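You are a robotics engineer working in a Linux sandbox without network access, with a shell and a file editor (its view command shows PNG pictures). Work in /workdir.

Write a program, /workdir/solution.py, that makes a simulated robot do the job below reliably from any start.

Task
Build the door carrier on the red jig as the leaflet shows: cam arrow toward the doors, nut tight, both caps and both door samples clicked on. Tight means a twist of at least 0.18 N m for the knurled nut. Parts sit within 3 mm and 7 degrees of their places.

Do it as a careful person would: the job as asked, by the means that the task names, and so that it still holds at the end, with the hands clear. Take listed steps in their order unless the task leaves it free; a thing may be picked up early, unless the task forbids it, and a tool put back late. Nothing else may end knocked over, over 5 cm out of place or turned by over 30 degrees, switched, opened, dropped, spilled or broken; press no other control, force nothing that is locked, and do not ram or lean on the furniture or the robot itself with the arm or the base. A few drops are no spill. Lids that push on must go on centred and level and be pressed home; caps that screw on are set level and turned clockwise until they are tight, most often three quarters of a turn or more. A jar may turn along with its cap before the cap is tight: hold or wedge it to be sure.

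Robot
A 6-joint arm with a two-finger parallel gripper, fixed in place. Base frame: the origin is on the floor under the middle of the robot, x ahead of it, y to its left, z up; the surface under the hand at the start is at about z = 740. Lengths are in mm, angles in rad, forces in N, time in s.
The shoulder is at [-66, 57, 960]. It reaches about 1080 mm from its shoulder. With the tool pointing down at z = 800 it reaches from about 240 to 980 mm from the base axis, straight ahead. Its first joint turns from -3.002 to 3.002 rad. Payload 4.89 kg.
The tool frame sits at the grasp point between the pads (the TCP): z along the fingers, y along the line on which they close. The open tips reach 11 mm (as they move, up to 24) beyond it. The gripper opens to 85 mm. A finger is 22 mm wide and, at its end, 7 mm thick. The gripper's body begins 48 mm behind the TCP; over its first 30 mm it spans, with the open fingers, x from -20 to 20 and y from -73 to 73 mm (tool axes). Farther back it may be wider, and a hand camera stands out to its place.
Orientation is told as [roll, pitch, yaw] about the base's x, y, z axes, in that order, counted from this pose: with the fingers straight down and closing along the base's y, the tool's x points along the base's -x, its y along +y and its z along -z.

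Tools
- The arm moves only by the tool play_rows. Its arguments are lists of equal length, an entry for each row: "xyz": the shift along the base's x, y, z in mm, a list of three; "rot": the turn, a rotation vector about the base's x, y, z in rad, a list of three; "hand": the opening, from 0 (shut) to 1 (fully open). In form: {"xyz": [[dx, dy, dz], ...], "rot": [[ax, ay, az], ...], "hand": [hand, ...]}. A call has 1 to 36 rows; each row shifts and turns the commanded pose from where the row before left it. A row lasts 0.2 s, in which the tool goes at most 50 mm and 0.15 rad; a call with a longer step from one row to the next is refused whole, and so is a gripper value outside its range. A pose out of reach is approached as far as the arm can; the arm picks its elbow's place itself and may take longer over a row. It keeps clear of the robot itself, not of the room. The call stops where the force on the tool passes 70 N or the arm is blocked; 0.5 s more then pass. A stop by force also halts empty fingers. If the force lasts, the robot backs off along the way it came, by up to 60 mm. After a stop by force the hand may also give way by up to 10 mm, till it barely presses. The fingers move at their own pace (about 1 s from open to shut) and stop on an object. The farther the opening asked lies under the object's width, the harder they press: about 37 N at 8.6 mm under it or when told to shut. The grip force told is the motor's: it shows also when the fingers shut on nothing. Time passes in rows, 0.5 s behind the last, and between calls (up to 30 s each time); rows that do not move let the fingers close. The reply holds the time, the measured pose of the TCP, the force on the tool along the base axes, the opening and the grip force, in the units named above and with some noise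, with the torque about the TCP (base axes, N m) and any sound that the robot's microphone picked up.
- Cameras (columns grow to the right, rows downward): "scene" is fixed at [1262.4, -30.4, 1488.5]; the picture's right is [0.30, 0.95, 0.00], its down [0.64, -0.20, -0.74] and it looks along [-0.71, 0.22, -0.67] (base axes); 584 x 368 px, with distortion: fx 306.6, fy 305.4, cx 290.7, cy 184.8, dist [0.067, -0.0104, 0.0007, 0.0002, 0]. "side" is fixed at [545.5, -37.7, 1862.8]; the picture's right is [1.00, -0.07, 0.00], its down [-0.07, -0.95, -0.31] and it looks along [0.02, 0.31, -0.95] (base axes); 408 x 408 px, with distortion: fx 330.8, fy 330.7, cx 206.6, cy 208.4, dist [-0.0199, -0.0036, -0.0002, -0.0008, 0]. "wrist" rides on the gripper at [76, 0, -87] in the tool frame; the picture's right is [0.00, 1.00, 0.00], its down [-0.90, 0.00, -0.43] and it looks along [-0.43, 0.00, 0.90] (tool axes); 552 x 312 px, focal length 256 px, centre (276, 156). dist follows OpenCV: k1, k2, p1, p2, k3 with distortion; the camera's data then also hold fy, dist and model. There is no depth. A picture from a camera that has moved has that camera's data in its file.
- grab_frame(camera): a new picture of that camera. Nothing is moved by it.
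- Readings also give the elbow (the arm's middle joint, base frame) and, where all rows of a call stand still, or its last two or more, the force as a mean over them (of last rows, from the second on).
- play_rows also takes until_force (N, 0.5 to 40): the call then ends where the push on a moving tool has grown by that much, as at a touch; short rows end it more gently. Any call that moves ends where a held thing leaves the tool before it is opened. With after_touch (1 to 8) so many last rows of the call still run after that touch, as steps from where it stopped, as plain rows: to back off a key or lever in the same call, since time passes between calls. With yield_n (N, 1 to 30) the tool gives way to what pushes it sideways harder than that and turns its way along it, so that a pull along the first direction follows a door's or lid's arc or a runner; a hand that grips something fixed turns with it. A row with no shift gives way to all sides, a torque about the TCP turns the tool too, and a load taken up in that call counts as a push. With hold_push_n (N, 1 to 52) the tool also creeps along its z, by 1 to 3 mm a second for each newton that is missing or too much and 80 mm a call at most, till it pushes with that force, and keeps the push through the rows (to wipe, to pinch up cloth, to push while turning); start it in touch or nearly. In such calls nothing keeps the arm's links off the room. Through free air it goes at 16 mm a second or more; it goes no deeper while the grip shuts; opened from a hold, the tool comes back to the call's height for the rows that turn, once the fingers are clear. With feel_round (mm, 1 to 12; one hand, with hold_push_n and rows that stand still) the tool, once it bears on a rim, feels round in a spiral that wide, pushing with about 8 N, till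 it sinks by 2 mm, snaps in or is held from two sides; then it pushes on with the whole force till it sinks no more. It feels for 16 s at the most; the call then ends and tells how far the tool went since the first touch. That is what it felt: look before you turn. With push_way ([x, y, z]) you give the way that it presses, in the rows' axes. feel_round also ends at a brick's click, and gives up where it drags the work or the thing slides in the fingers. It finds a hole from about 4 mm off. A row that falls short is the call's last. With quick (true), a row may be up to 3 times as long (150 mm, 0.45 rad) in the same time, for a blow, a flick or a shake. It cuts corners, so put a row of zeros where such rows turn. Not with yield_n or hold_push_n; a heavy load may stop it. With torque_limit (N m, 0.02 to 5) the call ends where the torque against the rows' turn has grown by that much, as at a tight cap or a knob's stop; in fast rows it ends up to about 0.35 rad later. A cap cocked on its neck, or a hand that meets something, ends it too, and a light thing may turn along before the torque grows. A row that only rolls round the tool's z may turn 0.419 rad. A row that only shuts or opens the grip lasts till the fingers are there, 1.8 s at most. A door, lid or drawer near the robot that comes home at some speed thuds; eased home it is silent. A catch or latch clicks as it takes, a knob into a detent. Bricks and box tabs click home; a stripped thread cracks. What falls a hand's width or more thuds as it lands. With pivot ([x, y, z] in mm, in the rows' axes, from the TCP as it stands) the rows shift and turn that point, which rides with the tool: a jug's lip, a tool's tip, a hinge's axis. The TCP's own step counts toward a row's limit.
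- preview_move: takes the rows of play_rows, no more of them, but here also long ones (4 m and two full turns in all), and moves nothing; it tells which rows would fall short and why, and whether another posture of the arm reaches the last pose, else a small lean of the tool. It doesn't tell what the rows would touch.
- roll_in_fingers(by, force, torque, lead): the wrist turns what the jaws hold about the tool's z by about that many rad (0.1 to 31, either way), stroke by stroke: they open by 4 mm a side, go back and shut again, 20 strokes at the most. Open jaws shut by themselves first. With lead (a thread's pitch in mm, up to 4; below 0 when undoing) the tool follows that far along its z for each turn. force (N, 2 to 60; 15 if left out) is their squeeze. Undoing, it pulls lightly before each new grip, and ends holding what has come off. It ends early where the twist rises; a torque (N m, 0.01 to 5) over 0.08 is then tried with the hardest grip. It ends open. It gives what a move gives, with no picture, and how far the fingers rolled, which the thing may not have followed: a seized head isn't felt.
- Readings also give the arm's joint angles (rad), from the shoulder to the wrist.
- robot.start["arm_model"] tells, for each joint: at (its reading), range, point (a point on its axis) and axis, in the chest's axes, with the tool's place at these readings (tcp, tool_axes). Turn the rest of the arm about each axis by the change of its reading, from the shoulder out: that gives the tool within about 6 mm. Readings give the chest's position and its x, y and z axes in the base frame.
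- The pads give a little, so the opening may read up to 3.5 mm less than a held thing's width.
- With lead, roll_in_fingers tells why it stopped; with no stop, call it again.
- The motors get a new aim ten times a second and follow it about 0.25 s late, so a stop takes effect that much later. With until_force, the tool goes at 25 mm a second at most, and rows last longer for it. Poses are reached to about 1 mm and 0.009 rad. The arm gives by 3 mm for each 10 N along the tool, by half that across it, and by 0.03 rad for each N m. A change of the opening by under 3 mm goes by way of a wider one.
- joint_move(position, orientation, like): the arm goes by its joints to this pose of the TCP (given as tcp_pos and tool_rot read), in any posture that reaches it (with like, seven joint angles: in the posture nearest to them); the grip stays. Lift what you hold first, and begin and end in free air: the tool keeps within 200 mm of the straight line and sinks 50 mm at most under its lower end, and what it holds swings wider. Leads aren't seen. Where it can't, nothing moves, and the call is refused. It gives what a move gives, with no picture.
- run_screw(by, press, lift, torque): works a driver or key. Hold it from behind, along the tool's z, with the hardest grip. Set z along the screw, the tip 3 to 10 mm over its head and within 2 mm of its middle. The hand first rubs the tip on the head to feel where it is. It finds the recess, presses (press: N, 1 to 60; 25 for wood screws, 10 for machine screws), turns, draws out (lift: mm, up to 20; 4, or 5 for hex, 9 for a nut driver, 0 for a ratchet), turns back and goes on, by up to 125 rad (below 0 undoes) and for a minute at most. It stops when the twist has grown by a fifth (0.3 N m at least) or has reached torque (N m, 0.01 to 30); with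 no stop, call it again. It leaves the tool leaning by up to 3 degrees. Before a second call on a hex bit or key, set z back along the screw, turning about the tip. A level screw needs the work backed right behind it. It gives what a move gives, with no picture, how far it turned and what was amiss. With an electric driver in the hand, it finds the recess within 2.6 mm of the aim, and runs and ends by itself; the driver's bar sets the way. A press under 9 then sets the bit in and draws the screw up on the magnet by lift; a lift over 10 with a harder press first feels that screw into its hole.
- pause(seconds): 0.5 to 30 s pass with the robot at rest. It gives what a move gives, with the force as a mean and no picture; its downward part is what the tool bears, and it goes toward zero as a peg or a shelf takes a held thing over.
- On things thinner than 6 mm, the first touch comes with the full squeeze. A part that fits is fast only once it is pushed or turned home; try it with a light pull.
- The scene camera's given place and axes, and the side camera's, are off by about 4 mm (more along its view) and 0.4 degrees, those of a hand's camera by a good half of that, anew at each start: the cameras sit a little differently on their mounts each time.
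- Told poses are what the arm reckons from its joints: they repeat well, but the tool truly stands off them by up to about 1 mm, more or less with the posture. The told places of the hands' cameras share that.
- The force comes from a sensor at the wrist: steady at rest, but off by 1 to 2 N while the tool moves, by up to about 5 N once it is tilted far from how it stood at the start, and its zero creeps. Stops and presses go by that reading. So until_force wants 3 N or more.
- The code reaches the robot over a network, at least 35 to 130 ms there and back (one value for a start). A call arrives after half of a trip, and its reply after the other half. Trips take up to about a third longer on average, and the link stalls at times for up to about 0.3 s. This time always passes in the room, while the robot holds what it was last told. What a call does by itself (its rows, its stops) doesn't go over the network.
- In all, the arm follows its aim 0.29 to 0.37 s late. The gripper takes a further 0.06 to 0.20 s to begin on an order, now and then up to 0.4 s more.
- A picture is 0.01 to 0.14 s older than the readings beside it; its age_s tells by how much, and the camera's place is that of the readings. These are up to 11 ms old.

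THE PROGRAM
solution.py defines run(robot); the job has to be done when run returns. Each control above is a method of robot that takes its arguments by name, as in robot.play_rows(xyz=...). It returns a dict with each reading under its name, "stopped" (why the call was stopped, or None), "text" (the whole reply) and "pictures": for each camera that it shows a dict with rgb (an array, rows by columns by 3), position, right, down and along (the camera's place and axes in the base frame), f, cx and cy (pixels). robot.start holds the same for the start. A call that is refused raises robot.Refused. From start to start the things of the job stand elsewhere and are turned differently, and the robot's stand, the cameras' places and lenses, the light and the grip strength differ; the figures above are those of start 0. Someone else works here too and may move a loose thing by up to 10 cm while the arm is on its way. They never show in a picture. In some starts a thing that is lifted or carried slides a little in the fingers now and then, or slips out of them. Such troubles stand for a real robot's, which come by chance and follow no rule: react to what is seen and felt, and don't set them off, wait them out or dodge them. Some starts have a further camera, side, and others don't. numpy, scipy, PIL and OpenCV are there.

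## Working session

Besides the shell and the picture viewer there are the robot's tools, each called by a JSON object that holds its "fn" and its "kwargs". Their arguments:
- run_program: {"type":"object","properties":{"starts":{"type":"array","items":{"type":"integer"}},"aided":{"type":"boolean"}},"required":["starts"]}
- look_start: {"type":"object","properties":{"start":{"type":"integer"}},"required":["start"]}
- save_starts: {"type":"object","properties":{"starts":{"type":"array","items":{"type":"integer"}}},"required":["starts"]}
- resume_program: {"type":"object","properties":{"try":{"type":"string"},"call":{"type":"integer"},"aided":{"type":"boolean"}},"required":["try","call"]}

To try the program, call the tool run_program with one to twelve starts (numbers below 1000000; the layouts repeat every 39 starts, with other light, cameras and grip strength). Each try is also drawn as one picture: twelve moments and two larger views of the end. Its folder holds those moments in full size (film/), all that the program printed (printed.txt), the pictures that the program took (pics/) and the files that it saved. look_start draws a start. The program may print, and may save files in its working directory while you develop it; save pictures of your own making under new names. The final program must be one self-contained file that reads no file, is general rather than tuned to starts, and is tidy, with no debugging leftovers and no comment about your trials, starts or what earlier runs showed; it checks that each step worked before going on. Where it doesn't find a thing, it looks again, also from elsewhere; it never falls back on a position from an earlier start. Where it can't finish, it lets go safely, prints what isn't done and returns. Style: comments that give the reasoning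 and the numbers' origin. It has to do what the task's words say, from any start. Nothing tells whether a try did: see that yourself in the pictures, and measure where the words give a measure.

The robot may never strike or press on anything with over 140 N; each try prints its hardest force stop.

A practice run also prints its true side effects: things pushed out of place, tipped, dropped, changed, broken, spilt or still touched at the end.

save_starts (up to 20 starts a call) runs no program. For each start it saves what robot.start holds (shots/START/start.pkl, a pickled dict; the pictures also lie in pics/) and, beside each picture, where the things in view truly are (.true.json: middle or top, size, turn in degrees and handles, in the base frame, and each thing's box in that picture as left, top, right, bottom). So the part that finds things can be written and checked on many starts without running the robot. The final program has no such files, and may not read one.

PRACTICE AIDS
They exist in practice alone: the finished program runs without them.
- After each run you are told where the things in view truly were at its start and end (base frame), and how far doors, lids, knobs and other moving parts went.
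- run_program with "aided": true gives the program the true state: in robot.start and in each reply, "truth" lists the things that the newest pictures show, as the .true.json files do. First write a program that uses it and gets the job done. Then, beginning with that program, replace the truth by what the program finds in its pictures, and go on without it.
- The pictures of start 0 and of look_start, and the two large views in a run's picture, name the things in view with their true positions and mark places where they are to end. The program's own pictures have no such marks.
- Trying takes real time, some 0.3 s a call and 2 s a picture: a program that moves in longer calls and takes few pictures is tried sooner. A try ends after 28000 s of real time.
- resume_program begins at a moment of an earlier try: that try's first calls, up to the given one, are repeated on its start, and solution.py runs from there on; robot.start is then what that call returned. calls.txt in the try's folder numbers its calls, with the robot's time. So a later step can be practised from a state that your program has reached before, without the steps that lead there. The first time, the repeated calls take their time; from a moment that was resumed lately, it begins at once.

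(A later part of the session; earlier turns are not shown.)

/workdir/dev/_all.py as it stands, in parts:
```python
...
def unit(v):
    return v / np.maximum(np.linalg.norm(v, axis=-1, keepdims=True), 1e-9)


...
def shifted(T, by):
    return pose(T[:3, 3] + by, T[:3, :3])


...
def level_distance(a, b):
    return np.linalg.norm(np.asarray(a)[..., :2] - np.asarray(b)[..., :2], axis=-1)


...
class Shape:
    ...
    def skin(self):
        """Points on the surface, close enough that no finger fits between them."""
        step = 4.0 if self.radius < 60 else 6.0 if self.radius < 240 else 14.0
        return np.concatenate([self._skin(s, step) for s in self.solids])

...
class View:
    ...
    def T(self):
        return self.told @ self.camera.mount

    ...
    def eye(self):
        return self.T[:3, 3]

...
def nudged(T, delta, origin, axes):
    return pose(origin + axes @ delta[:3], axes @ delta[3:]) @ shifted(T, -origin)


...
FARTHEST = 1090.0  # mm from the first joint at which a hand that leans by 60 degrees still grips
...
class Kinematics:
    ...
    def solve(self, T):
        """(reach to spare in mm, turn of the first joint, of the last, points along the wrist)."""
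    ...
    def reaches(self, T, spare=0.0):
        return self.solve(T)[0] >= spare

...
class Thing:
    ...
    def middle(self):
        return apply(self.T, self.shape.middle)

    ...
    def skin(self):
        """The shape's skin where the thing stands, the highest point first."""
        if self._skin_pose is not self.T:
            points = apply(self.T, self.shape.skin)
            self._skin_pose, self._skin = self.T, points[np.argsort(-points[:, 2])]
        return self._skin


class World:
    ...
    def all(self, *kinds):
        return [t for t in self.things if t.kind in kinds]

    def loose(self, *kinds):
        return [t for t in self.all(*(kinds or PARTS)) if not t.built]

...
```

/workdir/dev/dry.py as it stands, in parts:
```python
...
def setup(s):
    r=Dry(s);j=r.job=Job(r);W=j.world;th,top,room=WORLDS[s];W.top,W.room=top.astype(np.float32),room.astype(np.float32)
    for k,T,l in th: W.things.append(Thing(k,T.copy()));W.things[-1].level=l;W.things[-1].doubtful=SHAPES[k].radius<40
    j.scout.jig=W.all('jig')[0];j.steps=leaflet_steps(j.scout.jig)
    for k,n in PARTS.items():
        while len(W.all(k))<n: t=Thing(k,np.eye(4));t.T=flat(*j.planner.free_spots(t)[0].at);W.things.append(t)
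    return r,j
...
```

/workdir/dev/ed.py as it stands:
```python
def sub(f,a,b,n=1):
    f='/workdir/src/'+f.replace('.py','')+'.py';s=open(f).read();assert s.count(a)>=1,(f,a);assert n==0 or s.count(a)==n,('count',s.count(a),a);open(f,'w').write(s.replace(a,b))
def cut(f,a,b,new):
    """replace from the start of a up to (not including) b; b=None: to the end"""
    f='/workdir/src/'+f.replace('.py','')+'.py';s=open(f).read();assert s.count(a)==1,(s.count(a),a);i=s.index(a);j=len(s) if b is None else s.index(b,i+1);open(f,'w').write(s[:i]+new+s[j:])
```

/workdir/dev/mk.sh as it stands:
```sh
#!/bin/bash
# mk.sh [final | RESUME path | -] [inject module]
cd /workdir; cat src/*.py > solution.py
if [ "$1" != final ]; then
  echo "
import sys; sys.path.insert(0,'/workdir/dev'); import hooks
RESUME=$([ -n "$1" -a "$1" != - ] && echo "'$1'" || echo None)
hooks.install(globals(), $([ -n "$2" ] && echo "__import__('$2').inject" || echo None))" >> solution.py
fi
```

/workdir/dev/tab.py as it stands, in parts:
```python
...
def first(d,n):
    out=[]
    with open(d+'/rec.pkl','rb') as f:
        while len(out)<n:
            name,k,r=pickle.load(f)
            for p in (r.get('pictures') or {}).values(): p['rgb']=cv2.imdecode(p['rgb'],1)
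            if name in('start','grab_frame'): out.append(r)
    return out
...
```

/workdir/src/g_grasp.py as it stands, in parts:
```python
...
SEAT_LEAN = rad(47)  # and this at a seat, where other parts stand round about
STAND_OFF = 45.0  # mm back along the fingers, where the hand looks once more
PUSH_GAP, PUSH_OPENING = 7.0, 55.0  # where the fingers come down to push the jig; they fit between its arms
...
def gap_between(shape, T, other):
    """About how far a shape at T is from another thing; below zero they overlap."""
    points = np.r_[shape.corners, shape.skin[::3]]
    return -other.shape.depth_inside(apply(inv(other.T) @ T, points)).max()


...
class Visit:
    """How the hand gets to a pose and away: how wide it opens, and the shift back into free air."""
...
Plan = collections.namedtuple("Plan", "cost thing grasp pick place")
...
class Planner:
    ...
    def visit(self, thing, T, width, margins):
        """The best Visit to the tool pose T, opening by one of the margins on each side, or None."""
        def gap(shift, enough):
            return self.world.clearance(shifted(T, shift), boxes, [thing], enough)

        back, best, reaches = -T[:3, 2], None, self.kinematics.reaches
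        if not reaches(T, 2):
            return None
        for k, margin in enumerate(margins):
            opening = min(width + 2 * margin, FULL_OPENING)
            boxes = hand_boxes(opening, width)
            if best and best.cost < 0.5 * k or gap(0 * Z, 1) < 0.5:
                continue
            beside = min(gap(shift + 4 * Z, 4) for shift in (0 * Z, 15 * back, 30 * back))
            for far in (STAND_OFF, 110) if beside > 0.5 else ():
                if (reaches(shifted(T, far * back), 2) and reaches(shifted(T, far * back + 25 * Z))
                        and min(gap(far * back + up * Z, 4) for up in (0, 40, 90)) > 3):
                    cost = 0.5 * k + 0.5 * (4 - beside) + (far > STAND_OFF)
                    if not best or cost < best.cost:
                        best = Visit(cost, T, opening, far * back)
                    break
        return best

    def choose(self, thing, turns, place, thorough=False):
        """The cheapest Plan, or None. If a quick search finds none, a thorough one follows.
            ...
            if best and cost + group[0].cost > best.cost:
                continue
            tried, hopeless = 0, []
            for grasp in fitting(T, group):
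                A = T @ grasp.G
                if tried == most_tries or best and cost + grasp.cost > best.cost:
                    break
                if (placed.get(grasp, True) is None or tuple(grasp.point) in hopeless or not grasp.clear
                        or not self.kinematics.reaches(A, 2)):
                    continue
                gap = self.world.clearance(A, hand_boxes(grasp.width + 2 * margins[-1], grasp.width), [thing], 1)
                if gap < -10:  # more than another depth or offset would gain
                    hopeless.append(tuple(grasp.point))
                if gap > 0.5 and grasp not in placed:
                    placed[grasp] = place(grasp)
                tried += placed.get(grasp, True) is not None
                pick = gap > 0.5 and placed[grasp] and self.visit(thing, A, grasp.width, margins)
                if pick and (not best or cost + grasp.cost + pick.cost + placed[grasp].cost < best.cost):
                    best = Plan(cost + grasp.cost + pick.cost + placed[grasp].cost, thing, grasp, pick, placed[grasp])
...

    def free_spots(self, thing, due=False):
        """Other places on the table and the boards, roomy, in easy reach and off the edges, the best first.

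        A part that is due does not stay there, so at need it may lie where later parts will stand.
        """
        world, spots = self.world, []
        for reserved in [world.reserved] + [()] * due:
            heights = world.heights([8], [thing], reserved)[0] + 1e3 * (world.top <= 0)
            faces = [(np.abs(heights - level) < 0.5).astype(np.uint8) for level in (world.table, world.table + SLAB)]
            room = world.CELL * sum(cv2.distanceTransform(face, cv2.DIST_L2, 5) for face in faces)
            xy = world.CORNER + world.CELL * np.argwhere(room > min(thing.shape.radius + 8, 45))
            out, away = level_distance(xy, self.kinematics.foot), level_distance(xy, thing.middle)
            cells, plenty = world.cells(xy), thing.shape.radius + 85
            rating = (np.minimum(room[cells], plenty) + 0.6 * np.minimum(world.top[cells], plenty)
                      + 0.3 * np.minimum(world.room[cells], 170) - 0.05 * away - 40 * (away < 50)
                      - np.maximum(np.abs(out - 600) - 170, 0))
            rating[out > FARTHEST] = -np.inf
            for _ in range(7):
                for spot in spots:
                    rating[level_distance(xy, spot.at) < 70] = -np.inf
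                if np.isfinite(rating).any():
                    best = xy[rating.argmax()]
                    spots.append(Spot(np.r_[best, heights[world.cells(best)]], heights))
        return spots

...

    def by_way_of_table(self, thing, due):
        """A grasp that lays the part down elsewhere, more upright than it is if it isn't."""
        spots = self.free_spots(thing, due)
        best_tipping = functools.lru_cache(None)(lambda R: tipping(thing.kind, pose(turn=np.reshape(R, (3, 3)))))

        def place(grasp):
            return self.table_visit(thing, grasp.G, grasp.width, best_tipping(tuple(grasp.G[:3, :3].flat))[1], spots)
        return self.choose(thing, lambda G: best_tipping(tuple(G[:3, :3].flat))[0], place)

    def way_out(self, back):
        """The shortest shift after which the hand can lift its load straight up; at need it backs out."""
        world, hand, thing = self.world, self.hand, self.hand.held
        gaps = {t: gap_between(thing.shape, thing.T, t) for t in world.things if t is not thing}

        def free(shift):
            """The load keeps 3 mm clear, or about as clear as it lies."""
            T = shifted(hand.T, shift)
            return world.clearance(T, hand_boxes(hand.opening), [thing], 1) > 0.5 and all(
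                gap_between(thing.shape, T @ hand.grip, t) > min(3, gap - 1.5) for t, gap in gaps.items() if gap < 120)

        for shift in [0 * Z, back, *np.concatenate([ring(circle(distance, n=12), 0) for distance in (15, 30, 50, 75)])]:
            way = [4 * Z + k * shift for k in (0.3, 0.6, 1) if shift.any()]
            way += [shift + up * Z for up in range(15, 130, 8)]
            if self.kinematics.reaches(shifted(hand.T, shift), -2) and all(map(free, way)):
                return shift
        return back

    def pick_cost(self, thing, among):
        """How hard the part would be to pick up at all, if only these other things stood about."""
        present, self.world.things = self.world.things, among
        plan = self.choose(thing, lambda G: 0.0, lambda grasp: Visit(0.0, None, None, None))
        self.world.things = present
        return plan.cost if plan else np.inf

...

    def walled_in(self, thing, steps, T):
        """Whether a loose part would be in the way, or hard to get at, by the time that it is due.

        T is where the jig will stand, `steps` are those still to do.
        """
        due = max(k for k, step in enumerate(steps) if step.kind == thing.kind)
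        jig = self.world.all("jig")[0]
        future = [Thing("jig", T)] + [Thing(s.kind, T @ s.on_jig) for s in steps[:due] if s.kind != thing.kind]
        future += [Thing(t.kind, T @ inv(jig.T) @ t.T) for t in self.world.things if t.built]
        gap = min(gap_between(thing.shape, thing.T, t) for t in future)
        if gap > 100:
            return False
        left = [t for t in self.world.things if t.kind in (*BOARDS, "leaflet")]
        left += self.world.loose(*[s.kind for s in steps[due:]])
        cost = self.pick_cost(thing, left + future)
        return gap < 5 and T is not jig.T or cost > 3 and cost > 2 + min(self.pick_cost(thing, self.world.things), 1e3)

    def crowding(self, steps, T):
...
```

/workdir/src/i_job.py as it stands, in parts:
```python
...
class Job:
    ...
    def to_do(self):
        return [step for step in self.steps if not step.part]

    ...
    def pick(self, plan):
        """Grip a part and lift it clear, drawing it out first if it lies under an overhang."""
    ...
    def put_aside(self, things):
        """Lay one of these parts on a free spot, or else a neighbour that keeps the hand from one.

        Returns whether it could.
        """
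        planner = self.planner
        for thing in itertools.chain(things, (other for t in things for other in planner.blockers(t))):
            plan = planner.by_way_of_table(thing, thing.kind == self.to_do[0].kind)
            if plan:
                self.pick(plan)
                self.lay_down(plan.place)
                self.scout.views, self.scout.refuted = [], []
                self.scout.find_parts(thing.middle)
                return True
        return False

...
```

```bash
cd /workdir/dev; export OMP_NUM_THREADS=1 OPENBLAS_NUM_THREADS=1; cp -r ../src ../src_024; cat ed.py; cat > e_.py <<'E'
from ed import *
g='g_grasp.py'
sub(g,'''        back, best, reaches = -T[:3, 2], None, self.kinematics.reaches
        if not reaches(T, 2):
            return None
''','''        back, best, reaches, spare = -T[:3, 2], None, self.kinematics.reaches, self.kinematics.solve(T)[0]
        if spare < LEAST_SPARE:
            return None
''')
sub(g,"cost = 0.5 * k + 0.5 * (4 - beside) + (far > STAND_OFF)","cost = 0.5 * k + 0.5 * (4 - beside) + (far > STAND_OFF) + max(2 - spare, 0)")
sub(g,'''                        or not self.kinematics.reaches(A, 2)):
                    continue
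                gap =''','''                        or not self.kinematics.reaches(A, LEAST_SPARE)):
                    continue
                gap =''')
sub(g,'''STAND_OFF = 45.0''','''LEAST_SPARE = -2.0  # mm of reach; up to 4 mm from its full stretch the arm still follows to about 1 mm
STAND_OFF = 45.0''')
sub(g,"if self.kinematics.reaches(shifted(hand.T, shift), -2) and all(map(free, way)):","if self.kinematics.reaches(shifted(hand.T, shift + 25 * Z), -5) and all(map(free, way)):")
sub(g,'''    def free_spots(self, thing, due=False):
        """Other places on the table and the boards, roomy, in easy reach and off the edges, the best first.

        A part that is due does not stay there, so at need it may lie where later parts will stand.
        """
        world, spots = self.world, []
''','''    def free_spots(self, thing, due=False, for_hand=None):
        """Other places on the table and the boards, roomy, in easy reach and off the edges, the best first.

        A part that is due does not stay there, so at need it may lie where later parts will stand.
        One that makes way for the hand at a pose must not end under its wrist, which is 62 mm round.
        """
        world, spots, low_points = self.world, [], []
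        if for_hand is not None:
            joints = self.kinematics.solve(for_hand)[3]
            low_points = [p for p in (*np.linspace(for_hand[:3, 3], joints[0], 6), *joints)
                          if p[2] < world.table + 2 * thing.shape.radius + 80]
''')
sub(g,'''            rating[out > FARTHEST] = -np.inf
''','''            rating[out > FARTHEST] = -np.inf
            for point in low_points:
                rating[level_distance(xy, point) < thing.shape.radius + 70] = -np.inf
''')
sub(g,'''    def by_way_of_table(self, thing, due):''','''    def by_way_of_table(self, thing, due, for_hand=None):''')
sub(g,"spots = self.free_spots(thing, due)\n","spots = self.free_spots(thing, due, for_hand)\n")
cut(g,"    def pick_cost(self","    def walled_in(",'''    def easiest_pick(self, thing, among):
        """The best Plan to pick the part up at all, if only these other things stood about."""
        present, self.world.things = self.world.things, among
        plan = self.choose(thing, lambda G: 0.0, lambda grasp: Visit(0.0, None, None, None))
        self.world.things = present
        return plan or Plan(np.inf, thing, None, None, None)

    def blockers(self, thing):
        """Loose neighbours without which the part could be picked up, the most hindering first,
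        each with the tool's pose for that. A hand that leans far rises by only 1 in 2.5."""
        world = self.world
        plans = {other: self.easiest_pick(thing, [t for t in world.things if t is not other])
                 for other in world.loose() if other is not thing
                 and gap_between(thing.shape, thing.T, other) < 2.5 * (other.skin[0, 2] - world.table) + 50}
        return [(other, plan.pick.T) for other, plan in sorted(plans.items(), key=lambda p: p[1].cost) if plan.pick]

''')
sub(g,'''        cost = self.pick_cost(thing, left + future)
        return gap < 5 and T is not jig.T or cost > 3 and cost > 2 + min(self.pick_cost(thing, self.world.things), 1e3)
''','''        cost = self.easiest_pick(thing, left + future).cost
        return (gap < 5 and T is not jig.T
                or cost > 3 and cost > 2 + min(self.easiest_pick(thing, self.world.things).cost, 1e3))
''')
sub('i_job.py','''        for thing in itertools.chain(things, (other for t in things for other in planner.blockers(t))):
            plan = planner.by_way_of_table(thing, thing.kind == self.to_do[0].kind)
''','''        blockers = (blocker for thing in things for blocker in planner.blockers(thing))
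        for thing, for_hand in itertools.chain([(thing, None) for thing in things], blockers):
            plan = planner.by_way_of_table(thing, thing.kind == self.to_do[0].kind, for_hand)
''')
E
python e_.py; grep -n "pick_cost\|def level_distance" -A2 ../src/*.py; sed -n 40,50p ../src/g_grasp.py; grep -n "def walled_in" -B3 -A3 ../src/g_grasp.py; grep -ln "pick_cost\|blockers" *.py
```

```text
def sub(f,a,b,n=1):
    f='/workdir/src/'+f.replace('.py','')+'.py';s=open(f).read();assert s.count(a)>=1,(f,a);assert n==0 or s.count(a)==n,('count',s.count(a),a);open(f,'w').write(s.replace(a,b))
def cut(f,a,b,new):
    """replace from the start of a up to (not including) b; b=None: to the end"""
    f='/workdir/src/'+f.replace('.py','')+'.py';s=open(f).read();assert s.count(a)==1,(s.count(a),a);i=s.index(a);j=len(s) if b is None else s.index(b,i+1);open(f,'w').write(s[:i]+new+s[j:])
../src/a_geometry.py:77:def level_distance(a, b):
../src/a_geometry.py-78-    return np.linalg.norm(np.asarray(a)[..., :2] - np.asarray(b)[..., :2], axis=-1)
../src/a_geometry.py-79-
class Grasp:
    """The tool's pose G in the part's frame. `depth`: how far the tips reach past the point."""

    def __init__(self, kind, R, width, point, depth, offset=0.0, cost=0.0):
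        self.kind, self.width, self.point = kind, width, point
        self.G = pose(point + R @ (offset, 0, depth - tip_reach(width)), R)
        outline = ((0, 0), (10, 0), (16.5, 6))  # of a finger's tip and shoulder: outward from the pad, back from the end
        self.fingers = apply(self.G, [(x, side * (width / 2 + y), tip_reach(width) - up)
                                      for x in (-11, 0, 11) for y, up in outline for side in SIDES])
        self.cost = cost + 2.5 / depth + (offset / 9) ** 2

358-                 and gap_between(thing.shape, thing.T, other) < 2.5 * (other.skin[0, 2] - world.table) + 50}
359-        return [(other, plan.pick.T) for other, plan in sorted(plans.items(), key=lambda p: p[1].cost) if plan.pick]
360-
361:    def walled_in(self, thing, steps, T):
362-        """Whether a loose part would be in the way, or hard to get at, by the time that it is due.
363-
364-        T is where the jig will stand, `steps` are those still to do.
_all.py
e_.py
```

```bash
cd /workdir/dev; export OMP_NUM_THREADS=1 OPENBLAS_NUM_THREADS=1; python - <<'E'
from ed import *
sub('g_grasp.py',"        outline = ((0, 0), (10, 0), (16.5, 6))  # of a finger's tip and shoulder: outward from the pad, back from the end\n","        outline = ((0, 0), (10, 0), (16.5, 6))  # of a finger's tip and shoulder: out from the pad, back from the end\n")
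s=open('dry.py').read()
s=s.replace("    j.scout.jig=W.all('jig')[0];j.steps","""    if os.environ.get('PERT'):
        rng=np.random.default_rng(int(os.environ['PERT'])*100+s);out=float(os.environ.get('OUT',0))
        for t in W.things:
            if t.shape.radius<40 and t.level: t.T=nudged(t.T,np.r_[rng.normal(0,1,2)+out*unit(t.middle[:2]),0,0,0,rng.normal(0,.02)],t.middle,np.eye(3))
    j.scout.jig=W.all('jig')[0];j.steps""")
open('dry.py','w').write(s)
E
(for p in 1 2; do PERT=$p OUT=2 python dry.py 16 18 7; done > d1.txt &  for p in 3 4; do PERT=$p OUT=4 python dry.py 16 18 7; done > d2.txt; wait); cat d1.txt d2.txt
```

```text
16 door 0.3 l0/0; >table t0; cam 9.1 l38/38; left holder 4.9 l45/45; PUSH 75 l0 left 0.0; door 0.7 l15/8; >table t1 {'reach line_up': np.float64(-6.27970858540516)} | 647s cpu41
18 door 0.3 l0/0; >table t0; damper 3.8 l15/15; door 0.8 l15/8; >table t1; nut 2.9 l30/30; bush 5.4 l30/30  | 623s cpu28
7 damper 4.0 l30/30; door 1.7 l30/23; >table t1; nut 3.9 l30/30  | 581s cpu26
16 door 0.3 l0/0; >table t0; cam 7.0 l38/38; left holder 4.9 l45/45; PUSH 75 l0 left 0.0; door 0.7 l15/8; >table t1 {'reach line_up': np.float64(-6.27970858540516)} | 646s cpu42
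18 door 0.3 l0/0; >table t0; damper 3.8 l15/15; door 0.8 l15/8; >table t1; nut 2.8 l30/30; bush 5.6 l30/30; left holder 5.3 l60/45; >table t1 {'reach lay_down': np.float64(-7.2141800962676825)} | 690s cpu33
7 damper 4.0 l30/30; door 1.7 l30/23; >table t1; nut 7.0 l45/45  | 587s cpu26
16 door 0.3 l0/0; >table t0; cam 9.8 l38/38; left holder 4.9 l45/45; PUSH 75 l0 left 0.0; door 0.7 l15/8; >table t1 {'reach line_up': np.float64(-6.279708585413687)} | 648s cpu40
18 NOVIEW bush; door 0.3 l0/0; >table t0; damper 3.8 l15/15; door 0.9 l15/8; >table t1; nut 2.8 l30/30; bush 6.7 l45/45  | 620s cpu28
7 damper 4.0 l30/30; door 1.7 l30/23; >table t1; nut 5.4 l30/30  | 584s cpu27
16 door 0.3 l0/0; >table t0; cam 5.9 l45/30; >table t1; left holder 4.9 l45/45; PUSH 75 l0 left 0.0; door 0.7 l15/8; >table t1 {'reach line_up': np.float64(-6.279708585405274)} | 677s cpu41
18 NOVIEW bush; door 0.3 l0/0; >table t0; damper 3.8 l15/15; door 0.9 l15/8; >table t1; nut 2.8 l30/30; bush 6.7 l45/45  | 621s cpu29
7 damper 4.0 l30/30; door 1.7 l30/23; >table t1; nut 3.9 l30/30  | 584s cpu28
```

```bash
cd /workdir; df -h . | tail -1; du -sh runs; bash dev/mk.sh
```

```text
/dev/vda        252G  5.7G   76G   7% /
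3.7G	runs
```

{"fn": "run_program", "kwargs": {"starts": [172,174,163,190,168,178,189,191,192,175,194,171]}}

```text
start 172: the program ran to its end; ended at 1119 s after 442 calls; force stops 0; side effects: none; picture: runs/027_start172/film.png
truly, at the start (base frame, mm): carrier jig middle [838.0, 4.0, 809.0], turned 93.0 degrees; carrier arm middle [719.0, 240.0, 791.0], turned 178.0 degrees; damper middle [592.0, 113.0, 749.0], turned -19.0 degrees; pivot bush middle [801.0, 508.0, 744.0], turned -104.0 degrees; left door holder middle [657.0, 397.0, 765.0], turned 88.0 degrees; carrier arm middle [746.0, -230.0, 791.0], turned 179.0 degrees; damper middle [623.0, -163.0, 749.0], turned 49.0 degrees; pivot bush middle [793.0, -478.0, 744.0], turned 132.0 degrees; right door holder middle [677.0, -383.0, 765.0], turned 89.0 degrees; cam middle [1021.0, 396.0, 746.0], turned -131.0 degrees; pivot cap middle [718.0, 471.0, 747.0], turned 0.0 degrees; door sample middle [855.0, 368.0, 802.0], turned 178.0 degrees; pivot cap middle [649.0, -316.0, 759.0], turned 106.0 degrees; door sample middle [876.0, -364.0, 802.0], turned -1.0 degrees; knurled nut middle [776.0, -284.0, 759.0], turned -157.0 degrees
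truly, at the end (base frame, mm): carrier jig middle [770.0, 0.0, 809.0], turned 93.0 degrees; carrier arm middle [809.0, 95.0, 847.0], turned 48.0 degrees; damper middle [674.0, 34.0, 849.0], turned 93.0 degrees; pivot bush middle [870.0, 161.0, 835.0], turned 94.0 degrees; left door holder middle [894.0, -132.0, 852.0], turned 138.0 degrees; carrier arm middle [818.0, -91.0, 847.0], turned -42.0 degrees; damper middle [678.0, -45.0, 849.0], turned -87.0 degrees; pivot bush middle [885.0, -152.0, 835.0], turned 12.0 degrees; right door holder middle [881.0, 143.0, 852.0], turned 49.0 degrees; cam middle [727.0, -3.0, 859.0], turned 93.0 degrees; pivot cap middle [870.0, 162.0, 874.0], turned -117.0 degrees; door sample middle [929.0, 110.0, 814.0], turned 49.0 degrees; pivot cap middle [884.0, -152.0, 874.0], turned 11.0 degrees; door sample middle [937.0, -94.0, 814.0], turned 138.0 degrees; knurled nut middle [720.0, -3.0, 872.0], turned 63.0 degrees; parts board middle [782.0, -310.0, 762.0], turned -91.0 degrees
left damper: the damper is not where it was
left holder: the left holder slipped out of the fingers
The door carrier is built.
cpu 115

start 174: the program ran to its end; ended at 1100 s after 395 calls; force stops 0; side effects: none; picture: runs/027_start174/film.png
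truly, at the start (base frame, mm): carrier jig middle [658.0, 531.0, 809.0], turned -45.0 degrees; carrier arm middle [416.0, 628.0, 791.0], turned -135.0 degrees; damper middle [374.0, 912.0, 749.0], turned 160.0 degrees; pivot bush middle [421.0, 481.0, 744.0], turned 10.0 degrees; left door holder middle [259.0, 690.0, 765.0], turned 135.0 degrees; carrier arm middle [755.0, 289.0, 791.0], turned -135.0 degrees; damper middle [952.0, 134.0, 749.0], turned -32.0 degrees; pivot bush middle [1005.0, 409.0, 744.0], turned -77.0 degrees; right door holder middle [817.0, 132.0, 765.0], turned 135.0 degrees; cam middle [250.0, 820.0, 746.0], turned -168.0 degrees; pivot cap middle [200.0, 630.0, 747.0], turned -52.0 degrees; door sample middle [415.0, 815.0, 802.0], turned -135.0 degrees; pivot cap middle [615.0, 231.0, 747.0], turned 166.0 degrees; door sample middle [942.0, 288.0, 802.0], turned 45.0 degrees; knurled nut middle [1029.0, 337.0, 747.0], turned -150.0 degrees
truly, at the end (base frame, mm): carrier jig middle [657.0, 529.0, 809.0], turned -46.0 degrees; carrier arm middle [561.0, 566.0, 847.0], turned 179.0 degrees; damper middle [697.0, 623.0, 849.0], turned 134.0 degrees; pivot bush middle [688.0, 341.0, 835.0], turned 98.0 degrees; left door holder middle [477.0, 547.0, 852.0], turned 1.0 degrees; carrier arm middle [690.0, 431.0, 847.0], turned -91.0 degrees; damper middle [752.0, 566.0, 849.0], turned -46.0 degrees; pivot bush middle [471.0, 568.0, 835.0], turned -106.0 degrees; right door holder middle [667.0, 347.0, 852.0], turned -89.0 degrees; cam middle [688.0, 559.0, 859.0], turned -46.0 degrees; pivot cap middle [470.0, 567.0, 874.0], turned -38.0 degrees; door sample middle [610.0, 338.0, 814.0], turned -89.0 degrees; pivot cap middle [688.0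, 340.0, 874.0], turned -172.0 degrees; door sample middle [472.0, 489.0, 814.0], turned 1.0 degrees; knurled nut middle [693.0, 563.0, 872.0], turned -178.0 degrees; leaflet middle [892.0, 693.0, 873.0], turned -37.0 degrees
The door carrier is built.
cpu 89

start 163: the program ran to its end; ended at 1304 s after 511 calls; force stops 0; side effects: none; picture: runs/027_start163/film.png
truly, at the start (base frame, mm): carrier jig middle [728.0, 460.0, 809.0], turned -45.0 degrees; carrier arm middle [476.0, 604.0, 791.0], turned -136.0 degrees; damper middle [562.0, 293.0, 749.0], turned 171.0 degrees; pivot bush middle [507.0, 714.0, 756.0], turned 113.0 degrees; left door holder middle [321.0, 669.0, 765.0], turned 134.0 degrees; carrier arm middle [840.0, 227.0, 791.0], turned -139.0 degrees; damper middle [653.0, 189.0, 749.0], turned -44.0 degrees; pivot bush middle [822.0, 24.0, 744.0], turned 41.0 degrees; right door holder middle [892.0, 67.0, 765.0], turned 131.0 degrees; cam middle [600.0, 728.0, 758.0], turned -108.0 degrees; pivot cap middle [402.0, 639.0, 759.0], turned -173.0 degrees; door sample middle [480.0, 790.0, 802.0], turned -136.0 degrees; pivot cap middle [968.0, 95.0, 759.0], turned -42.0 degrees; door sample middle [1027.0, 215.0, 802.0], turned 41.0 degrees; knurled nut middle [1062.0, 135.0, 747.0], turned -81.0 degrees
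truly, at the end (base frame, mm): carrier jig middle [728.0, 458.0, 809.0], turned -46.0 degrees; carrier arm middle [632.0, 495.0, 847.0], turned 179.0 degrees; damper middle [823.0, 496.0, 849.0], turned -46.0 degrees; left door holder middle [547.0, 477.0, 852.0], turned -1.0 degrees; carrier arm middle [760.0, 360.0, 847.0], turned -91.0 degrees; damper middle [768.0, 552.0, 849.0], turned 134.0 degrees; pivot bush middle [759.0, 270.0, 835.0], turned 77.0 degrees; right door holder middle [737.0, 276.0, 852.0], turned -88.0 degrees; cam middle [758.0, 488.0, 859.0], turned -46.0 degrees; door sample middle [539.0, 420.0, 814.0], turned -1.0 degrees; pivot cap middle [759.0, 270.0, 874.0], turned -21.0 degrees; door sample middle [680.0, 268.0, 814.0], turned -88.0 degrees; knurled nut middle [763.0, 493.0, 872.0], turned 34.0 degrees; leaflet middle [978.0, 596.0, 873.0], turned -53.0 degrees; parts board middle [447.0, 687.0, 762.0], turned -46.0 degrees; brown mailer front wall middle [652.0, 384.0, 581.0], turned to 0.0 degrees (shut 90.0, open 0.0)
truly, parts that move: brown mailer front wall turns from 90 (shut) to 0 (open) degrees: 0 at the start, 0 to 0 on the way, 0 at the end; brown mailer right front ear turns from 90 (shut) to 0 (open) degrees: -0 at the start, -0 to -0 on the way, -0 at the end; brown mailer left front ear turns from 90 (shut) to 0 (open) degrees: -0 at the start, -0 to -0 on the way, -0 at the end
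left damper: the damper is not seen in its seat
The door carrier is built.
cpu 153

start 190: the program ran to its end; ended at 1071 s after 395 calls; force stops 0; side effects: none; picture: runs/027_start190/film.png
truly, at the start (base frame, mm): carrier jig middle [744.0, 542.0, 809.0], turned 137.0 degrees; carrier arm middle [489.0, 657.0, 791.0], turned -143.0 degrees; damper middle [340.0, 544.0, 749.0], turned -62.0 degrees; pivot bush middle [605.0, 696.0, 752.0], turned 99.0 degrees; left door holder middle [342.0, 738.0, 765.0], turned 127.0 degrees; carrier arm middle [824.0, 297.0, 791.0], turned -135.0 degrees; damper middle [586.0, 299.0, 749.0], turned -69.0 degrees; pivot bush middle [922.0, 215.0, 756.0], turned 139.0 degrees; right door holder middle [885.0, 140.0, 765.0], turned 135.0 degrees; cam middle [646.0, 832.0, 752.0], turned -53.0 degrees; pivot cap middle [272.0, 623.0, 747.0], turned -153.0 degrees; door sample middle [513.0, 842.0, 802.0], turned -143.0 degrees; pivot cap middle [839.0, 46.0, 747.0], turned -23.0 degrees; door sample middle [1011.0, 295.0, 802.0], turned 45.0 degrees; knurled nut middle [939.0, 85.0, 747.0], turned 170.0 degrees
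truly, at the end (base frame, mm): carrier jig middle [668.0, 462.0, 809.0], turned 137.0 degrees; carrier arm middle [630.0, 558.0, 847.0], turned 92.0 degrees; damper middle [576.0, 420.0, 849.0], turned 137.0 degrees; pivot bush middle [857.0, 433.0, 835.0], turned -170.0 degrees; left door holder middle [849.0, 453.0, 852.0], turned -178.0 degrees; carrier arm middle [766.0, 430.0, 847.0], turned 2.0 degrees; damper middle [633.0, 366.0, 849.0], turned -43.0 degrees; pivot bush middle [627.0, 648.0, 835.0], turned 159.0 degrees; right door holder middle [648.0, 643.0, 852.0], turned 93.0 degrees; cam middle [639.0, 430.0, 859.0], turned 137.0 degrees; pivot cap middle [627.0, 648.0, 874.0], turned 75.0 degrees; door sample middle [854.0, 511.0, 814.0], turned -178.0 degrees; pivot cap middle [856.0, 433.0, 874.0], turned -132.0 degrees; door sample middle [705.0, 652.0, 814.0], turned 93.0 degrees; knurled nut middle [634.0, 426.0, 872.0], turned 31.0 degrees; parts board middle [906.0, 266.0, 762.0], turned -45.0 degrees
truly, parts that move: brown mailer right front ear turns from 90 (shut) to 0 (open) degrees: -0 at the start, -0 to -0 on the way, -0 at the end; brown mailer front wall turns from 90 (shut) to 0 (open) degrees: 0 at the start, 0 to 0 on the way, 0 at the end; brown mailer left front ear turns from 90 (shut) to 0 (open) degrees: -0 at the start, -0 to -0 on the way, -0 at the end
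The door carrier is built.
cpu 92

start 168: the program ran to its end; ended at 990 s after 380 calls; force stops 0; side effects: none; picture: runs/027_start168/film.png
truly, at the start (base frame, mm): carrier jig middle [729.0, 460.0, 809.0], turned -45.0 degrees; carrier arm middle [487.0, 557.0, 791.0], turned -135.0 degrees; damper middle [291.0, 539.0, 749.0], turned -73.0 degrees; pivot bush middle [381.0, 839.0, 744.0], turned 167.0 degrees; left door holder middle [330.0, 619.0, 765.0], turned 135.0 degrees; carrier arm middle [826.0, 218.0, 791.0], turned -135.0 degrees; damper middle [643.0, 298.0, 749.0], turned -82.0 degrees; pivot bush middle [907.0, 247.0, 756.0], turned -167.0 degrees; right door holder middle [888.0, 61.0, 765.0], turned 135.0 degrees; cam middle [305.0, 733.0, 746.0], turned -138.0 degrees; pivot cap middle [450.0, 438.0, 747.0], turned 149.0 degrees; door sample middle [486.0, 744.0, 802.0], turned -135.0 degrees; pivot cap middle [1010.0, 52.0, 747.0], turned -156.0 degrees; door sample middle [1013.0, 217.0, 802.0], turned 45.0 degrees; knurled nut middle [914.0, 364.0, 757.0], turned -98.0 degrees
truly, at the end (base frame, mm): carrier jig middle [729.0, 459.0, 809.0], turned -45.0 degrees; carrier arm middle [632.0, 495.0, 847.0], turned 180.0 degrees; damper middle [768.0, 553.0, 849.0], turned 135.0 degrees; left door holder middle [548.0, 474.0, 852.0], turned 0.0 degrees; carrier arm middle [763.0, 363.0, 847.0], turned -90.0 degrees; damper middle [823.0, 498.0, 849.0], turned -45.0 degrees; pivot bush middle [763.0, 272.0, 835.0], turned -34.0 degrees; right door holder middle [742.0, 278.0, 852.0], turned -89.0 degrees; cam middle [759.0, 489.0, 859.0], turned -45.0 degrees; pivot cap middle [541.0, 495.0, 874.0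], turned -121.0 degrees; door sample middle [542.0, 417.0, 814.0], turned 0.0 degrees; pivot cap middle [763.0, 272.0, 874.0], turned -156.0 degrees; door sample middle [685.0, 271.0, 814.0], turned -89.0 degrees; knurled nut middle [764.0, 494.0, 872.0], turned 136.0 degrees; leaflet middle [907.0, 645.0, 873.0], turned -52.0 degrees; parts board middle [456.0, 640.0, 762.0], turned -45.0 degrees
truly, parts that move: brown mailer front wall turns from 90 (shut) to 0 (open) degrees: 0 at the start, 0 to 0 on the way, 0 at the end
right damper: the damper slipped out of the fingers
left holder: the left holder slipped out of the fingers
The door carrier is built.
cpu 83

start 178: the program ran to its end; ended at 995 s after 379 calls; force stops 0; side effects: none; picture: runs/027_start178/film.png
truly, at the start (base frame, mm): carrier jig middle [693.0, 495.0, 809.0], turned -45.0 degrees; carrier arm middle [455.0, 590.0, 791.0], turned -137.0 degrees; damper middle [486.0, 463.0, 749.0], turned -72.0 degrees; pivot bush middle [579.0, 387.0, 744.0], turned -121.0 degrees; left door holder middle [301.0, 658.0, 765.0], turned 133.0 degrees; carrier arm middle [803.0, 250.0, 791.0], turned -142.0 degrees; damper middle [631.0, 253.0, 749.0], turned -17.0 degrees; pivot bush middle [807.0, 130.0, 756.0], turned 115.0 degrees; right door holder middle [844.0, 87.0, 765.0], turned 128.0 degrees; cam middle [287.0, 816.0, 746.0], turned -155.0 degrees; pivot cap middle [399.0, 699.0, 759.0], turned 125.0 degrees; door sample middle [462.0, 777.0, 802.0], turned -137.0 degrees; pivot cap middle [1034.0, 162.0, 747.0], turned 102.0 degrees; door sample middle [988.0, 226.0, 802.0], turned 38.0 degrees; knurled nut middle [924.0, 377.0, 759.0], turned -35.0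 degrees
truly, at the end (base frame, mm): carrier jig middle [693.0, 495.0, 809.0], turned -45.0 degrees; carrier arm middle [595.0, 530.0, 847.0], turned -180.0 degrees; damper middle [731.0, 591.0, 849.0], turned 135.0 degrees; pivot bush middle [505.0, 530.0, 835.0], turned -121.0 degrees; left door holder middle [512.0, 509.0, 852.0], turned 1.0 degrees; carrier arm middle [729.0, 399.0, 847.0], turned -90.0 degrees; damper middle [787.0, 535.0, 849.0], turned -45.0 degrees; pivot bush middle [729.0, 309.0, 835.0], turned -138.0 degrees; right door holder middle [708.0, 315.0, 852.0], turned -90.0 degrees; cam middle [723.0, 526.0, 859.0], turned -45.0 degrees; pivot cap middle [729.0, 309.0, 874.0], turned 103.0 degrees; door sample middle [651.0, 308.0, 814.0], turned -90.0 degrees; pivot cap middle [505.0, 530.0, 874.0], turned 178.0 degrees; door sample middle [508.0, 452.0, 814.0], turned 1.0 degrees; knurled nut middle [728.0, 530.0, 872.0], turned -15.0 degrees; leaflet middle [941.0, 661.0, 873.0], turned -54.0 degrees
The door carrier is built.
cpu 82

start 189: the program ran to its end; ended at 956 s after 361 calls; force stops 0; side effects: none; picture: runs/027_start189/film.png
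truly, at the start (base frame, mm): carrier jig middle [542.0, 417.0, 809.0], turned -59.0 degrees; carrier arm middle [358.0, 598.0, 791.0], turned -138.0 degrees; pivot bush middle [363.0, 658.0, 756.0], turned -144.0 degrees; left door holder middle [204.0, 667.0, 765.0], turned 132.0 degrees; carrier arm middle [720.0, 253.0, 791.0], turned -135.0 degrees; damper middle [851.0, 80.0, 749.0], turned -115.0 degrees; pivot bush middle [715.0, 513.0, 744.0], turned 51.0 degrees; right door holder middle [782.0, 97.0, 765.0], turned 135.0 degrees; cam middle [521.0, 728.0, 756.0], turned -123.0 degrees; pivot cap middle [237.0, 728.0, 759.0], turned 131.0 degrees; door sample middle [366.0, 785.0, 802.0], turned -138.0 degrees; pivot cap middle [738.0, 19.0, 747.0], turned 67.0 degrees; door sample middle [907.0, 253.0, 802.0], turned 45.0 degrees; knurled nut middle [967.0, 361.0, 747.0], turned -101.0 degrees
truly, at the end (base frame, mm): carrier jig middle [542.0, 417.0, 809.0], turned -59.0 degrees; carrier arm middle [457.0, 475.0, 847.0], turned 166.0 degrees; damper middle [644.0, 432.0, 849.0], turned -59.0 degrees; left door holder middle [371.0, 476.0, 852.0], turned -14.0 degrees; carrier arm middle [552.0, 314.0, 847.0], turned -104.0 degrees; damper middle [604.0, 499.0, 849.0], turned 121.0 degrees; pivot bush middle [530.0, 227.0, 835.0], turned 156.0 degrees; right door holder middle [512.0, 238.0, 852.0], turned -105.0 degrees; cam middle [579.0, 439.0, 859.0], turned -60.0 degrees; pivot cap middle [369.0, 497.0, 874.0], turned -145.0 degrees; door sample middle [351.0, 421.0, 814.0], turned -14.0 degrees; pivot cap middle [530.0, 226.0, 874.0], turned 46.0 degrees; door sample middle [455.0, 247.0, 814.0], turned -105.0 degrees; knurled nut middle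 [585.0, 442.0, 872.0], turned 43.0 degrees; leaflet middle [851.0, 616.0, 873.0], turned -50.0 degrees
The door carrier is built.
cpu 79

start 191: the program ran to its end; ended at 895 s after 349 calls; force stops 0; side effects: none; picture: runs/027_start191/film.png
truly, at the start (base frame, mm): carrier jig middle [729.0, 460.0, 809.0], turned -45.0 degrees; carrier arm middle [491.0, 561.0, 791.0], turned -132.0 degrees; damper middle [535.0, 337.0, 749.0], turned -148.0 degrees; pivot bush middle [381.0, 477.0, 751.0], turned 68.0 degrees; left door holder middle [332.0, 615.0, 765.0], turned 138.0 degrees; carrier arm middle [827.0, 199.0, 791.0], turned -133.0 degrees; damper middle [634.0, 344.0, 749.0], turned -61.0 degrees; pivot bush middle [927.0, 158.0, 756.0], turned -125.0 degrees; right door holder middle [895.0, 45.0, 765.0], turned 137.0 degrees; cam middle [588.0, 708.0, 758.0], turned -139.0 degrees; pivot cap middle [291.0, 518.0, 747.0], turned -94.0 degrees; door sample middle [482.0, 747.0, 802.0], turned -132.0 degrees; pivot cap middle [940.0, 299.0, 759.0], turned -133.0 degrees; door sample middle [1013.0, 207.0, 802.0], turned 47.0 degrees; knurled nut middle [951.0, 357.0, 759.0], turned 86.0 degrees; parts board middle [457.0, 642.0, 762.0], turned -42.0 degrees
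truly, at the end (base frame, mm): carrier jig middle [729.0, 460.0, 809.0], turned -45.0 degrees; carrier arm middle [632.0, 496.0, 847.0], turned 180.0 degrees; damper middle [824.0, 498.0, 849.0], turned -45.0 degrees; left door holder middle [547.0, 475.0, 852.0], turned -1.0 degrees; carrier arm middle [764.0, 363.0, 847.0], turned -90.0 degrees; damper middle [767.0, 555.0, 849.0], turned 135.0 degrees; right door holder middle [742.0, 280.0, 852.0], turned -91.0 degrees; cam middle [758.0, 490.0, 859.0], turned -45.0 degrees; pivot cap middle [541.0, 496.0, 874.0], turned -4.0 degrees; door sample middle [541.0, 418.0, 814.0], turned -1.0 degrees; pivot cap middle [763.0, 273.0, 874.0], turned -133.0 degrees; door sample middle [685.0, 274.0, 814.0], turned -91.0 degrees; knurled nut middle [764.0, 495.0, 872.0], turned 96.0 degrees; leaflet middle [862.0, 691.0, 873.0], turned -45.0 degrees; parts board middle [457.0, 642.0, 762.0], turned -42.0 degrees
The door carrier is built.
cpu 71

start 192: the program ran to its end; ended at 952 s after 350 calls; force stops 0; side effects: none; picture: runs/027_start192/film.png
truly, at the start (base frame, mm): carrier jig middle [693.0, 495.0, 809.0], turned -45.0 degrees; carrier arm middle [427.0, 616.0, 791.0], turned -139.0 degrees; damper middle [347.0, 485.0, 749.0], turned -134.0 degrees; pivot bush middle [447.0, 493.0, 744.0], turned 60.0 degrees; left door holder middle [274.0, 688.0, 765.0], turned 131.0 degrees; carrier arm middle [791.0, 253.0, 791.0], turned -135.0 degrees; damper middle [713.0, 251.0, 749.0], turned -149.0 degrees; pivot bush middle [558.0, 299.0, 744.0], turned -12.0 degrees; right door holder middle [852.0, 97.0, 765.0], turned 135.0 degrees; cam middle [575.0, 748.0, 758.0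], turned 38.0 degrees; pivot cap middle [600.0, 812.0, 747.0], turned 168.0 degrees; door sample middle [438.0, 803.0, 802.0], turned -139.0 degrees; pivot cap middle [654.0, 209.0, 747.0], turned -103.0 degrees; door sample middle [978.0, 253.0, 802.0], turned 45.0 degrees; knurled nut middle [1020.0, 151.0, 747.0], turned 38.0 degrees
truly, at the end (base frame, mm): carrier jig middle [693.0, 495.0, 809.0], turned -45.0 degrees; carrier arm middle [597.0, 530.0, 847.0], turned -180.0 degrees; damper middle [787.0, 534.0, 849.0], turned -45.0 degrees; pivot bush middle [507.0, 531.0, 835.0], turned 61.0 degrees; left door holder middle [513.0, 510.0, 852.0], turned 1.0 degrees; carrier arm middle [728.0, 398.0, 847.0], turned -90.0 degrees; damper middle [731.0, 591.0, 849.0], turned 135.0 degrees; pivot bush middle [728.0, 308.0, 835.0], turned 78.0 degrees; right door holder middle [707.0, 314.0, 852.0], turned -90.0 degrees; cam middle [723.0, 525.0, 859.0], turned -45.0 degrees; pivot cap middle [506.0, 530.0, 874.0], turned -179.0 degrees; door sample middle [508.0, 452.0, 814.0], turned 1.0 degrees; pivot cap middle [728.0, 308.0, 874.0], turned -81.0 degrees; door sample middle [650.0, 308.0, 814.0], turned -90.0 degrees; knurled nut middle [728.0, 530.0, 872.0], turned -30.0 degrees; leaflet middle [940.0, 650.0, 873.0], turned -56.0 degrees
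truly, parts that move: brown mailer front wall turns from 90 (shut) to 0 (open) degrees: 0 at the start, 0 to 0 on the way, 0 at the end
The door carrier is built.
cpu 73

start 175: the program ran to its end; ended at 1076 s after 397 calls; force stops 0; side effects: none; picture: runs/027_start175/film.png
truly, at the start (base frame, mm): carrier jig middle [623.0, 458.0, 809.0], turned -123.0 degrees; carrier arm middle [416.0, 628.0, 791.0], turned -135.0 degrees; damper middle [329.0, 864.0, 749.0], turned 79.0 degrees; pivot bush middle [438.0, 562.0, 744.0], turned -110.0 degrees; left door holder middle [259.0, 690.0, 765.0], turned 135.0 degrees; carrier arm middle [755.0, 289.0, 791.0], turned -135.0 degrees; damper middle [963.0, 157.0, 749.0], turned -36.0 degrees; pivot bush middle [865.0, 405.0, 756.0], turned -152.0 degrees; right door holder middle [817.0, 132.0, 765.0], turned 135.0 degrees; cam middle [552.0, 760.0, 758.0], turned -6.0 degrees; pivot cap middle [467.0, 898.0, 747.0], turned 172.0 degrees; door sample middle [415.0, 815.0, 802.0], turned -135.0 degrees; pivot cap middle [802.0, 401.0, 752.0], turned -136.0 degrees; door sample middle [942.0, 288.0, 802.0], turned 45.0 degrees; knurled nut middle [897.0, 459.0, 747.0], turned 147.0 degrees
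truly, at the end (base frame, mm): carrier jig middle [643.0, 446.0, 809.0], turned -123.0 degrees; carrier arm middle [658.0, 548.0, 847.0], turned 101.0 degrees; damper middle [743.0, 427.0, 849.0], turned 56.0 degrees; pivot bush middle [466.0, 374.0, 835.0], turned -67.0 degrees; left door holder middle [621.0, 626.0, 852.0], turned -80.0 degrees; carrier arm middle [554.0, 392.0, 847.0], turned -168.0 degrees; damper middle [699.0, 361.0, 849.0], turned -124.0 degrees; right door holder middle [468.0, 396.0, 852.0], turned -168.0 degrees; cam middle [678.0, 423.0, 859.0], turned -123.0 degrees; pivot cap middle [640.0, 637.0, 874.0], turned 175.0 degrees; door sample middle [450.0, 451.0, 814.0], turned -168.0 degrees; pivot cap middle [466.0, 374.0, 874.0], turned 120.0 degrees; door sample middle [563.0, 623.0, 814.0], turned -80.0 degrees; knurled nut middle [684.0, 419.0, 872.0], turned -78.0 degrees; parts board middle [838.0, 258.0, 762.0], turned -45.0 degrees; leaflet middle [890.0, 730.0, 873.0], turned -52.0 degrees
truly, parts that move: brown mailer front wall turns from 90 (shut) to 0 (open) degrees: 0 at the start, 0 to 0 on the way, 0 at the end; brown mailer left front ear turns from 90 (shut) to 0 (open) degrees: -0 at the start, -0 to -0 on the way, -0 at the end
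The door carrier is built.
cpu 98

start 194: the program ran to its end; ended at 1031 s after 409 calls; force stops 0; side effects: none; picture: runs/027_start194/film.png
truly, at the start (base frame, mm): carrier jig middle [552.0, 496.0, 809.0], turned -45.0 degrees; carrier arm middle [317.0, 611.0, 791.0], turned -134.0 degrees; damper middle [350.0, 370.0, 749.0], turned 5.0 degrees; pivot bush middle [184.0, 507.0, 744.0], turned 73.0 degrees; left door holder middle [160.0, 670.0, 765.0], turned 136.0 degrees; carrier arm middle [637.0, 262.0, 791.0], turned -136.0 degrees; damper middle [437.0, 255.0, 749.0], turned -18.0 degrees; pivot bush middle [957.0, 326.0, 744.0], turned 127.0 degrees; right door holder middle [697.0, 104.0, 765.0], turned 134.0 degrees; cam middle [312.0, 465.0, 746.0], turned -94.0 degrees; pivot cap middle [107.0, 731.0, 747.0], turned -161.0 degrees; door sample middle [314.0, 798.0, 802.0], turned -134.0 degrees; pivot cap middle [842.0, 120.0, 747.0], turned 160.0 degrees; door sample middle [824.0, 259.0, 802.0], turned 44.0 degrees; knurled nut middle [837.0, 381.0, 747.0], turned 163.0 degrees; parts board middle [720.0, 230.0, 762.0], turned -46.0 degrees
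truly, at the end (base frame, mm): carrier jig middle [551.0, 495.0, 809.0], turned -45.0 degrees; carrier arm middle [454.0, 531.0, 847.0], turned 180.0 degrees; damper middle [590.0, 590.0, 849.0], turned 136.0 degrees; pivot bush middle [364.0, 531.0, 835.0], turned 74.0 degrees; left door holder middle [370.0, 510.0, 852.0], turned 0.0 degrees; carrier arm middle [587.0, 399.0, 847.0], turned -89.0 degrees; damper middle [646.0, 535.0, 849.0], turned -45.0 degrees; pivot bush middle [587.0, 309.0, 835.0], turned 158.0 degrees; right door holder middle [567.0, 315.0, 852.0], turned -89.0 degrees; cam middle [581.0, 526.0, 859.0], turned -45.0 degrees; pivot cap middle [364.0, 531.0, 874.0], turned -71.0 degrees; door sample middle [364.0, 453.0, 814.0], turned 0.0 degrees; pivot cap middle [588.0, 309.0, 874.0], turned -178.0 degrees; door sample middle [510.0, 307.0, 814.0], turned -89.0 degrees; knurled nut middle [586.0, 531.0, 872.0], turned 148.0 degrees; leaflet middle [818.0, 637.0, 873.0], turned -48.0 degrees
left arm: the arm slipped out of the fingers
left arm: the arm is not seen in its seat
The door carrier is built.
cpu 94

start 171: the program ran to its end; ended at 1144 s after 456 calls; force stops 1, the hardest at 70 N; side effects: none; picture: runs/027_start171/film.png
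truly, at the start (base frame, mm): carrier jig middle [446.0, 406.0, 809.0], turned -45.0 degrees; carrier arm middle [310.0, 593.0, 791.0], turned -135.0 degrees; pivot bush middle [455.0, 890.0, 744.0], turned 12.0 degrees; left door holder middle [153.0, 654.0, 765.0], turned 135.0 degrees; carrier arm middle [672.0, 234.0, 791.0], turned -144.0 degrees; damper middle [611.0, 97.0, 761.0], turned 165.0 degrees; pivot bush middle [601.0, 259.0, 744.0], turned 164.0 degrees; right door holder middle [709.0, 70.0, 765.0], turned 126.0 degrees; cam middle [123.0, 780.0, 746.0], turned -16.0 degrees; pivot cap middle [167.0, 512.0, 747.0], turned 53.0 degrees; door sample middle [309.0, 780.0, 802.0], turned -135.0 degrees; pivot cap middle [651.0, 160.0, 759.0], turned -133.0 degrees; door sample middle [856.0, 205.0, 802.0], turned 36.0 degrees; knurled nut middle [692.0, 384.0, 747.0], turned 29.0 degrees
truly, at the end (base frame, mm): carrier jig middle [446.0, 406.0, 809.0], turned -45.0 degrees; carrier arm middle [348.0, 441.0, 847.0], turned -180.0 degrees; damper middle [484.0, 501.0, 849.0], turned 135.0 degrees; left door holder middle [265.0, 420.0, 852.0], turned 0.0 degrees; carrier arm middle [482.0, 310.0, 847.0], turned -90.0 degrees; damper middle [541.0, 445.0, 849.0], turned -45.0 degrees; pivot bush middle [482.0, 220.0, 835.0], turned -62.0 degrees; right door holder middle [461.0, 226.0, 852.0], turned -90.0 degrees; cam middle [476.0, 437.0, 859.0], turned -45.0 degrees; pivot cap middle [258.0, 441.0, 874.0], turned 90.0 degrees; door sample middle [259.0, 363.0, 814.0], turned 0.0 degrees; pivot cap middle [482.0, 220.0, 874.0], turned -102.0 degrees; door sample middle [404.0, 219.0, 814.0], turned -90.0 degrees; knurled nut middle [481.0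, 441.0, 872.0], turned 69.0 degrees; leaflet middle [712.0, 724.0, 873.0], turned -60.0 degrees; parts board middle [279.0, 675.0, 762.0], turned -45.0 degrees
truly, parts that move: brown mailer front wall turns from 90 (shut) to 0 (open) degrees: 0 at the start, 0 to 0 on the way, 0 at the end; brown mailer left front ear turns from 90 (shut) to 0 (open) degrees: -0 at the start, -0 to -0 on the way, -0 at the end; brown mailer right front ear turns from 90 (shut) to 0 (open) degrees: -0 at the start, -0 to -0 on the way, -0 at the end
search for the parts: the hand was stopped on its way: stopped in row 6: the force on the tool passed its limit at 70 N (the readings are from after the stop); the commanded pose is now the measured one
left bush: the bush slipped out of the fingers
left holder: the left holder slipped out of the fingers
The door carrier is built.
cpu 104
```

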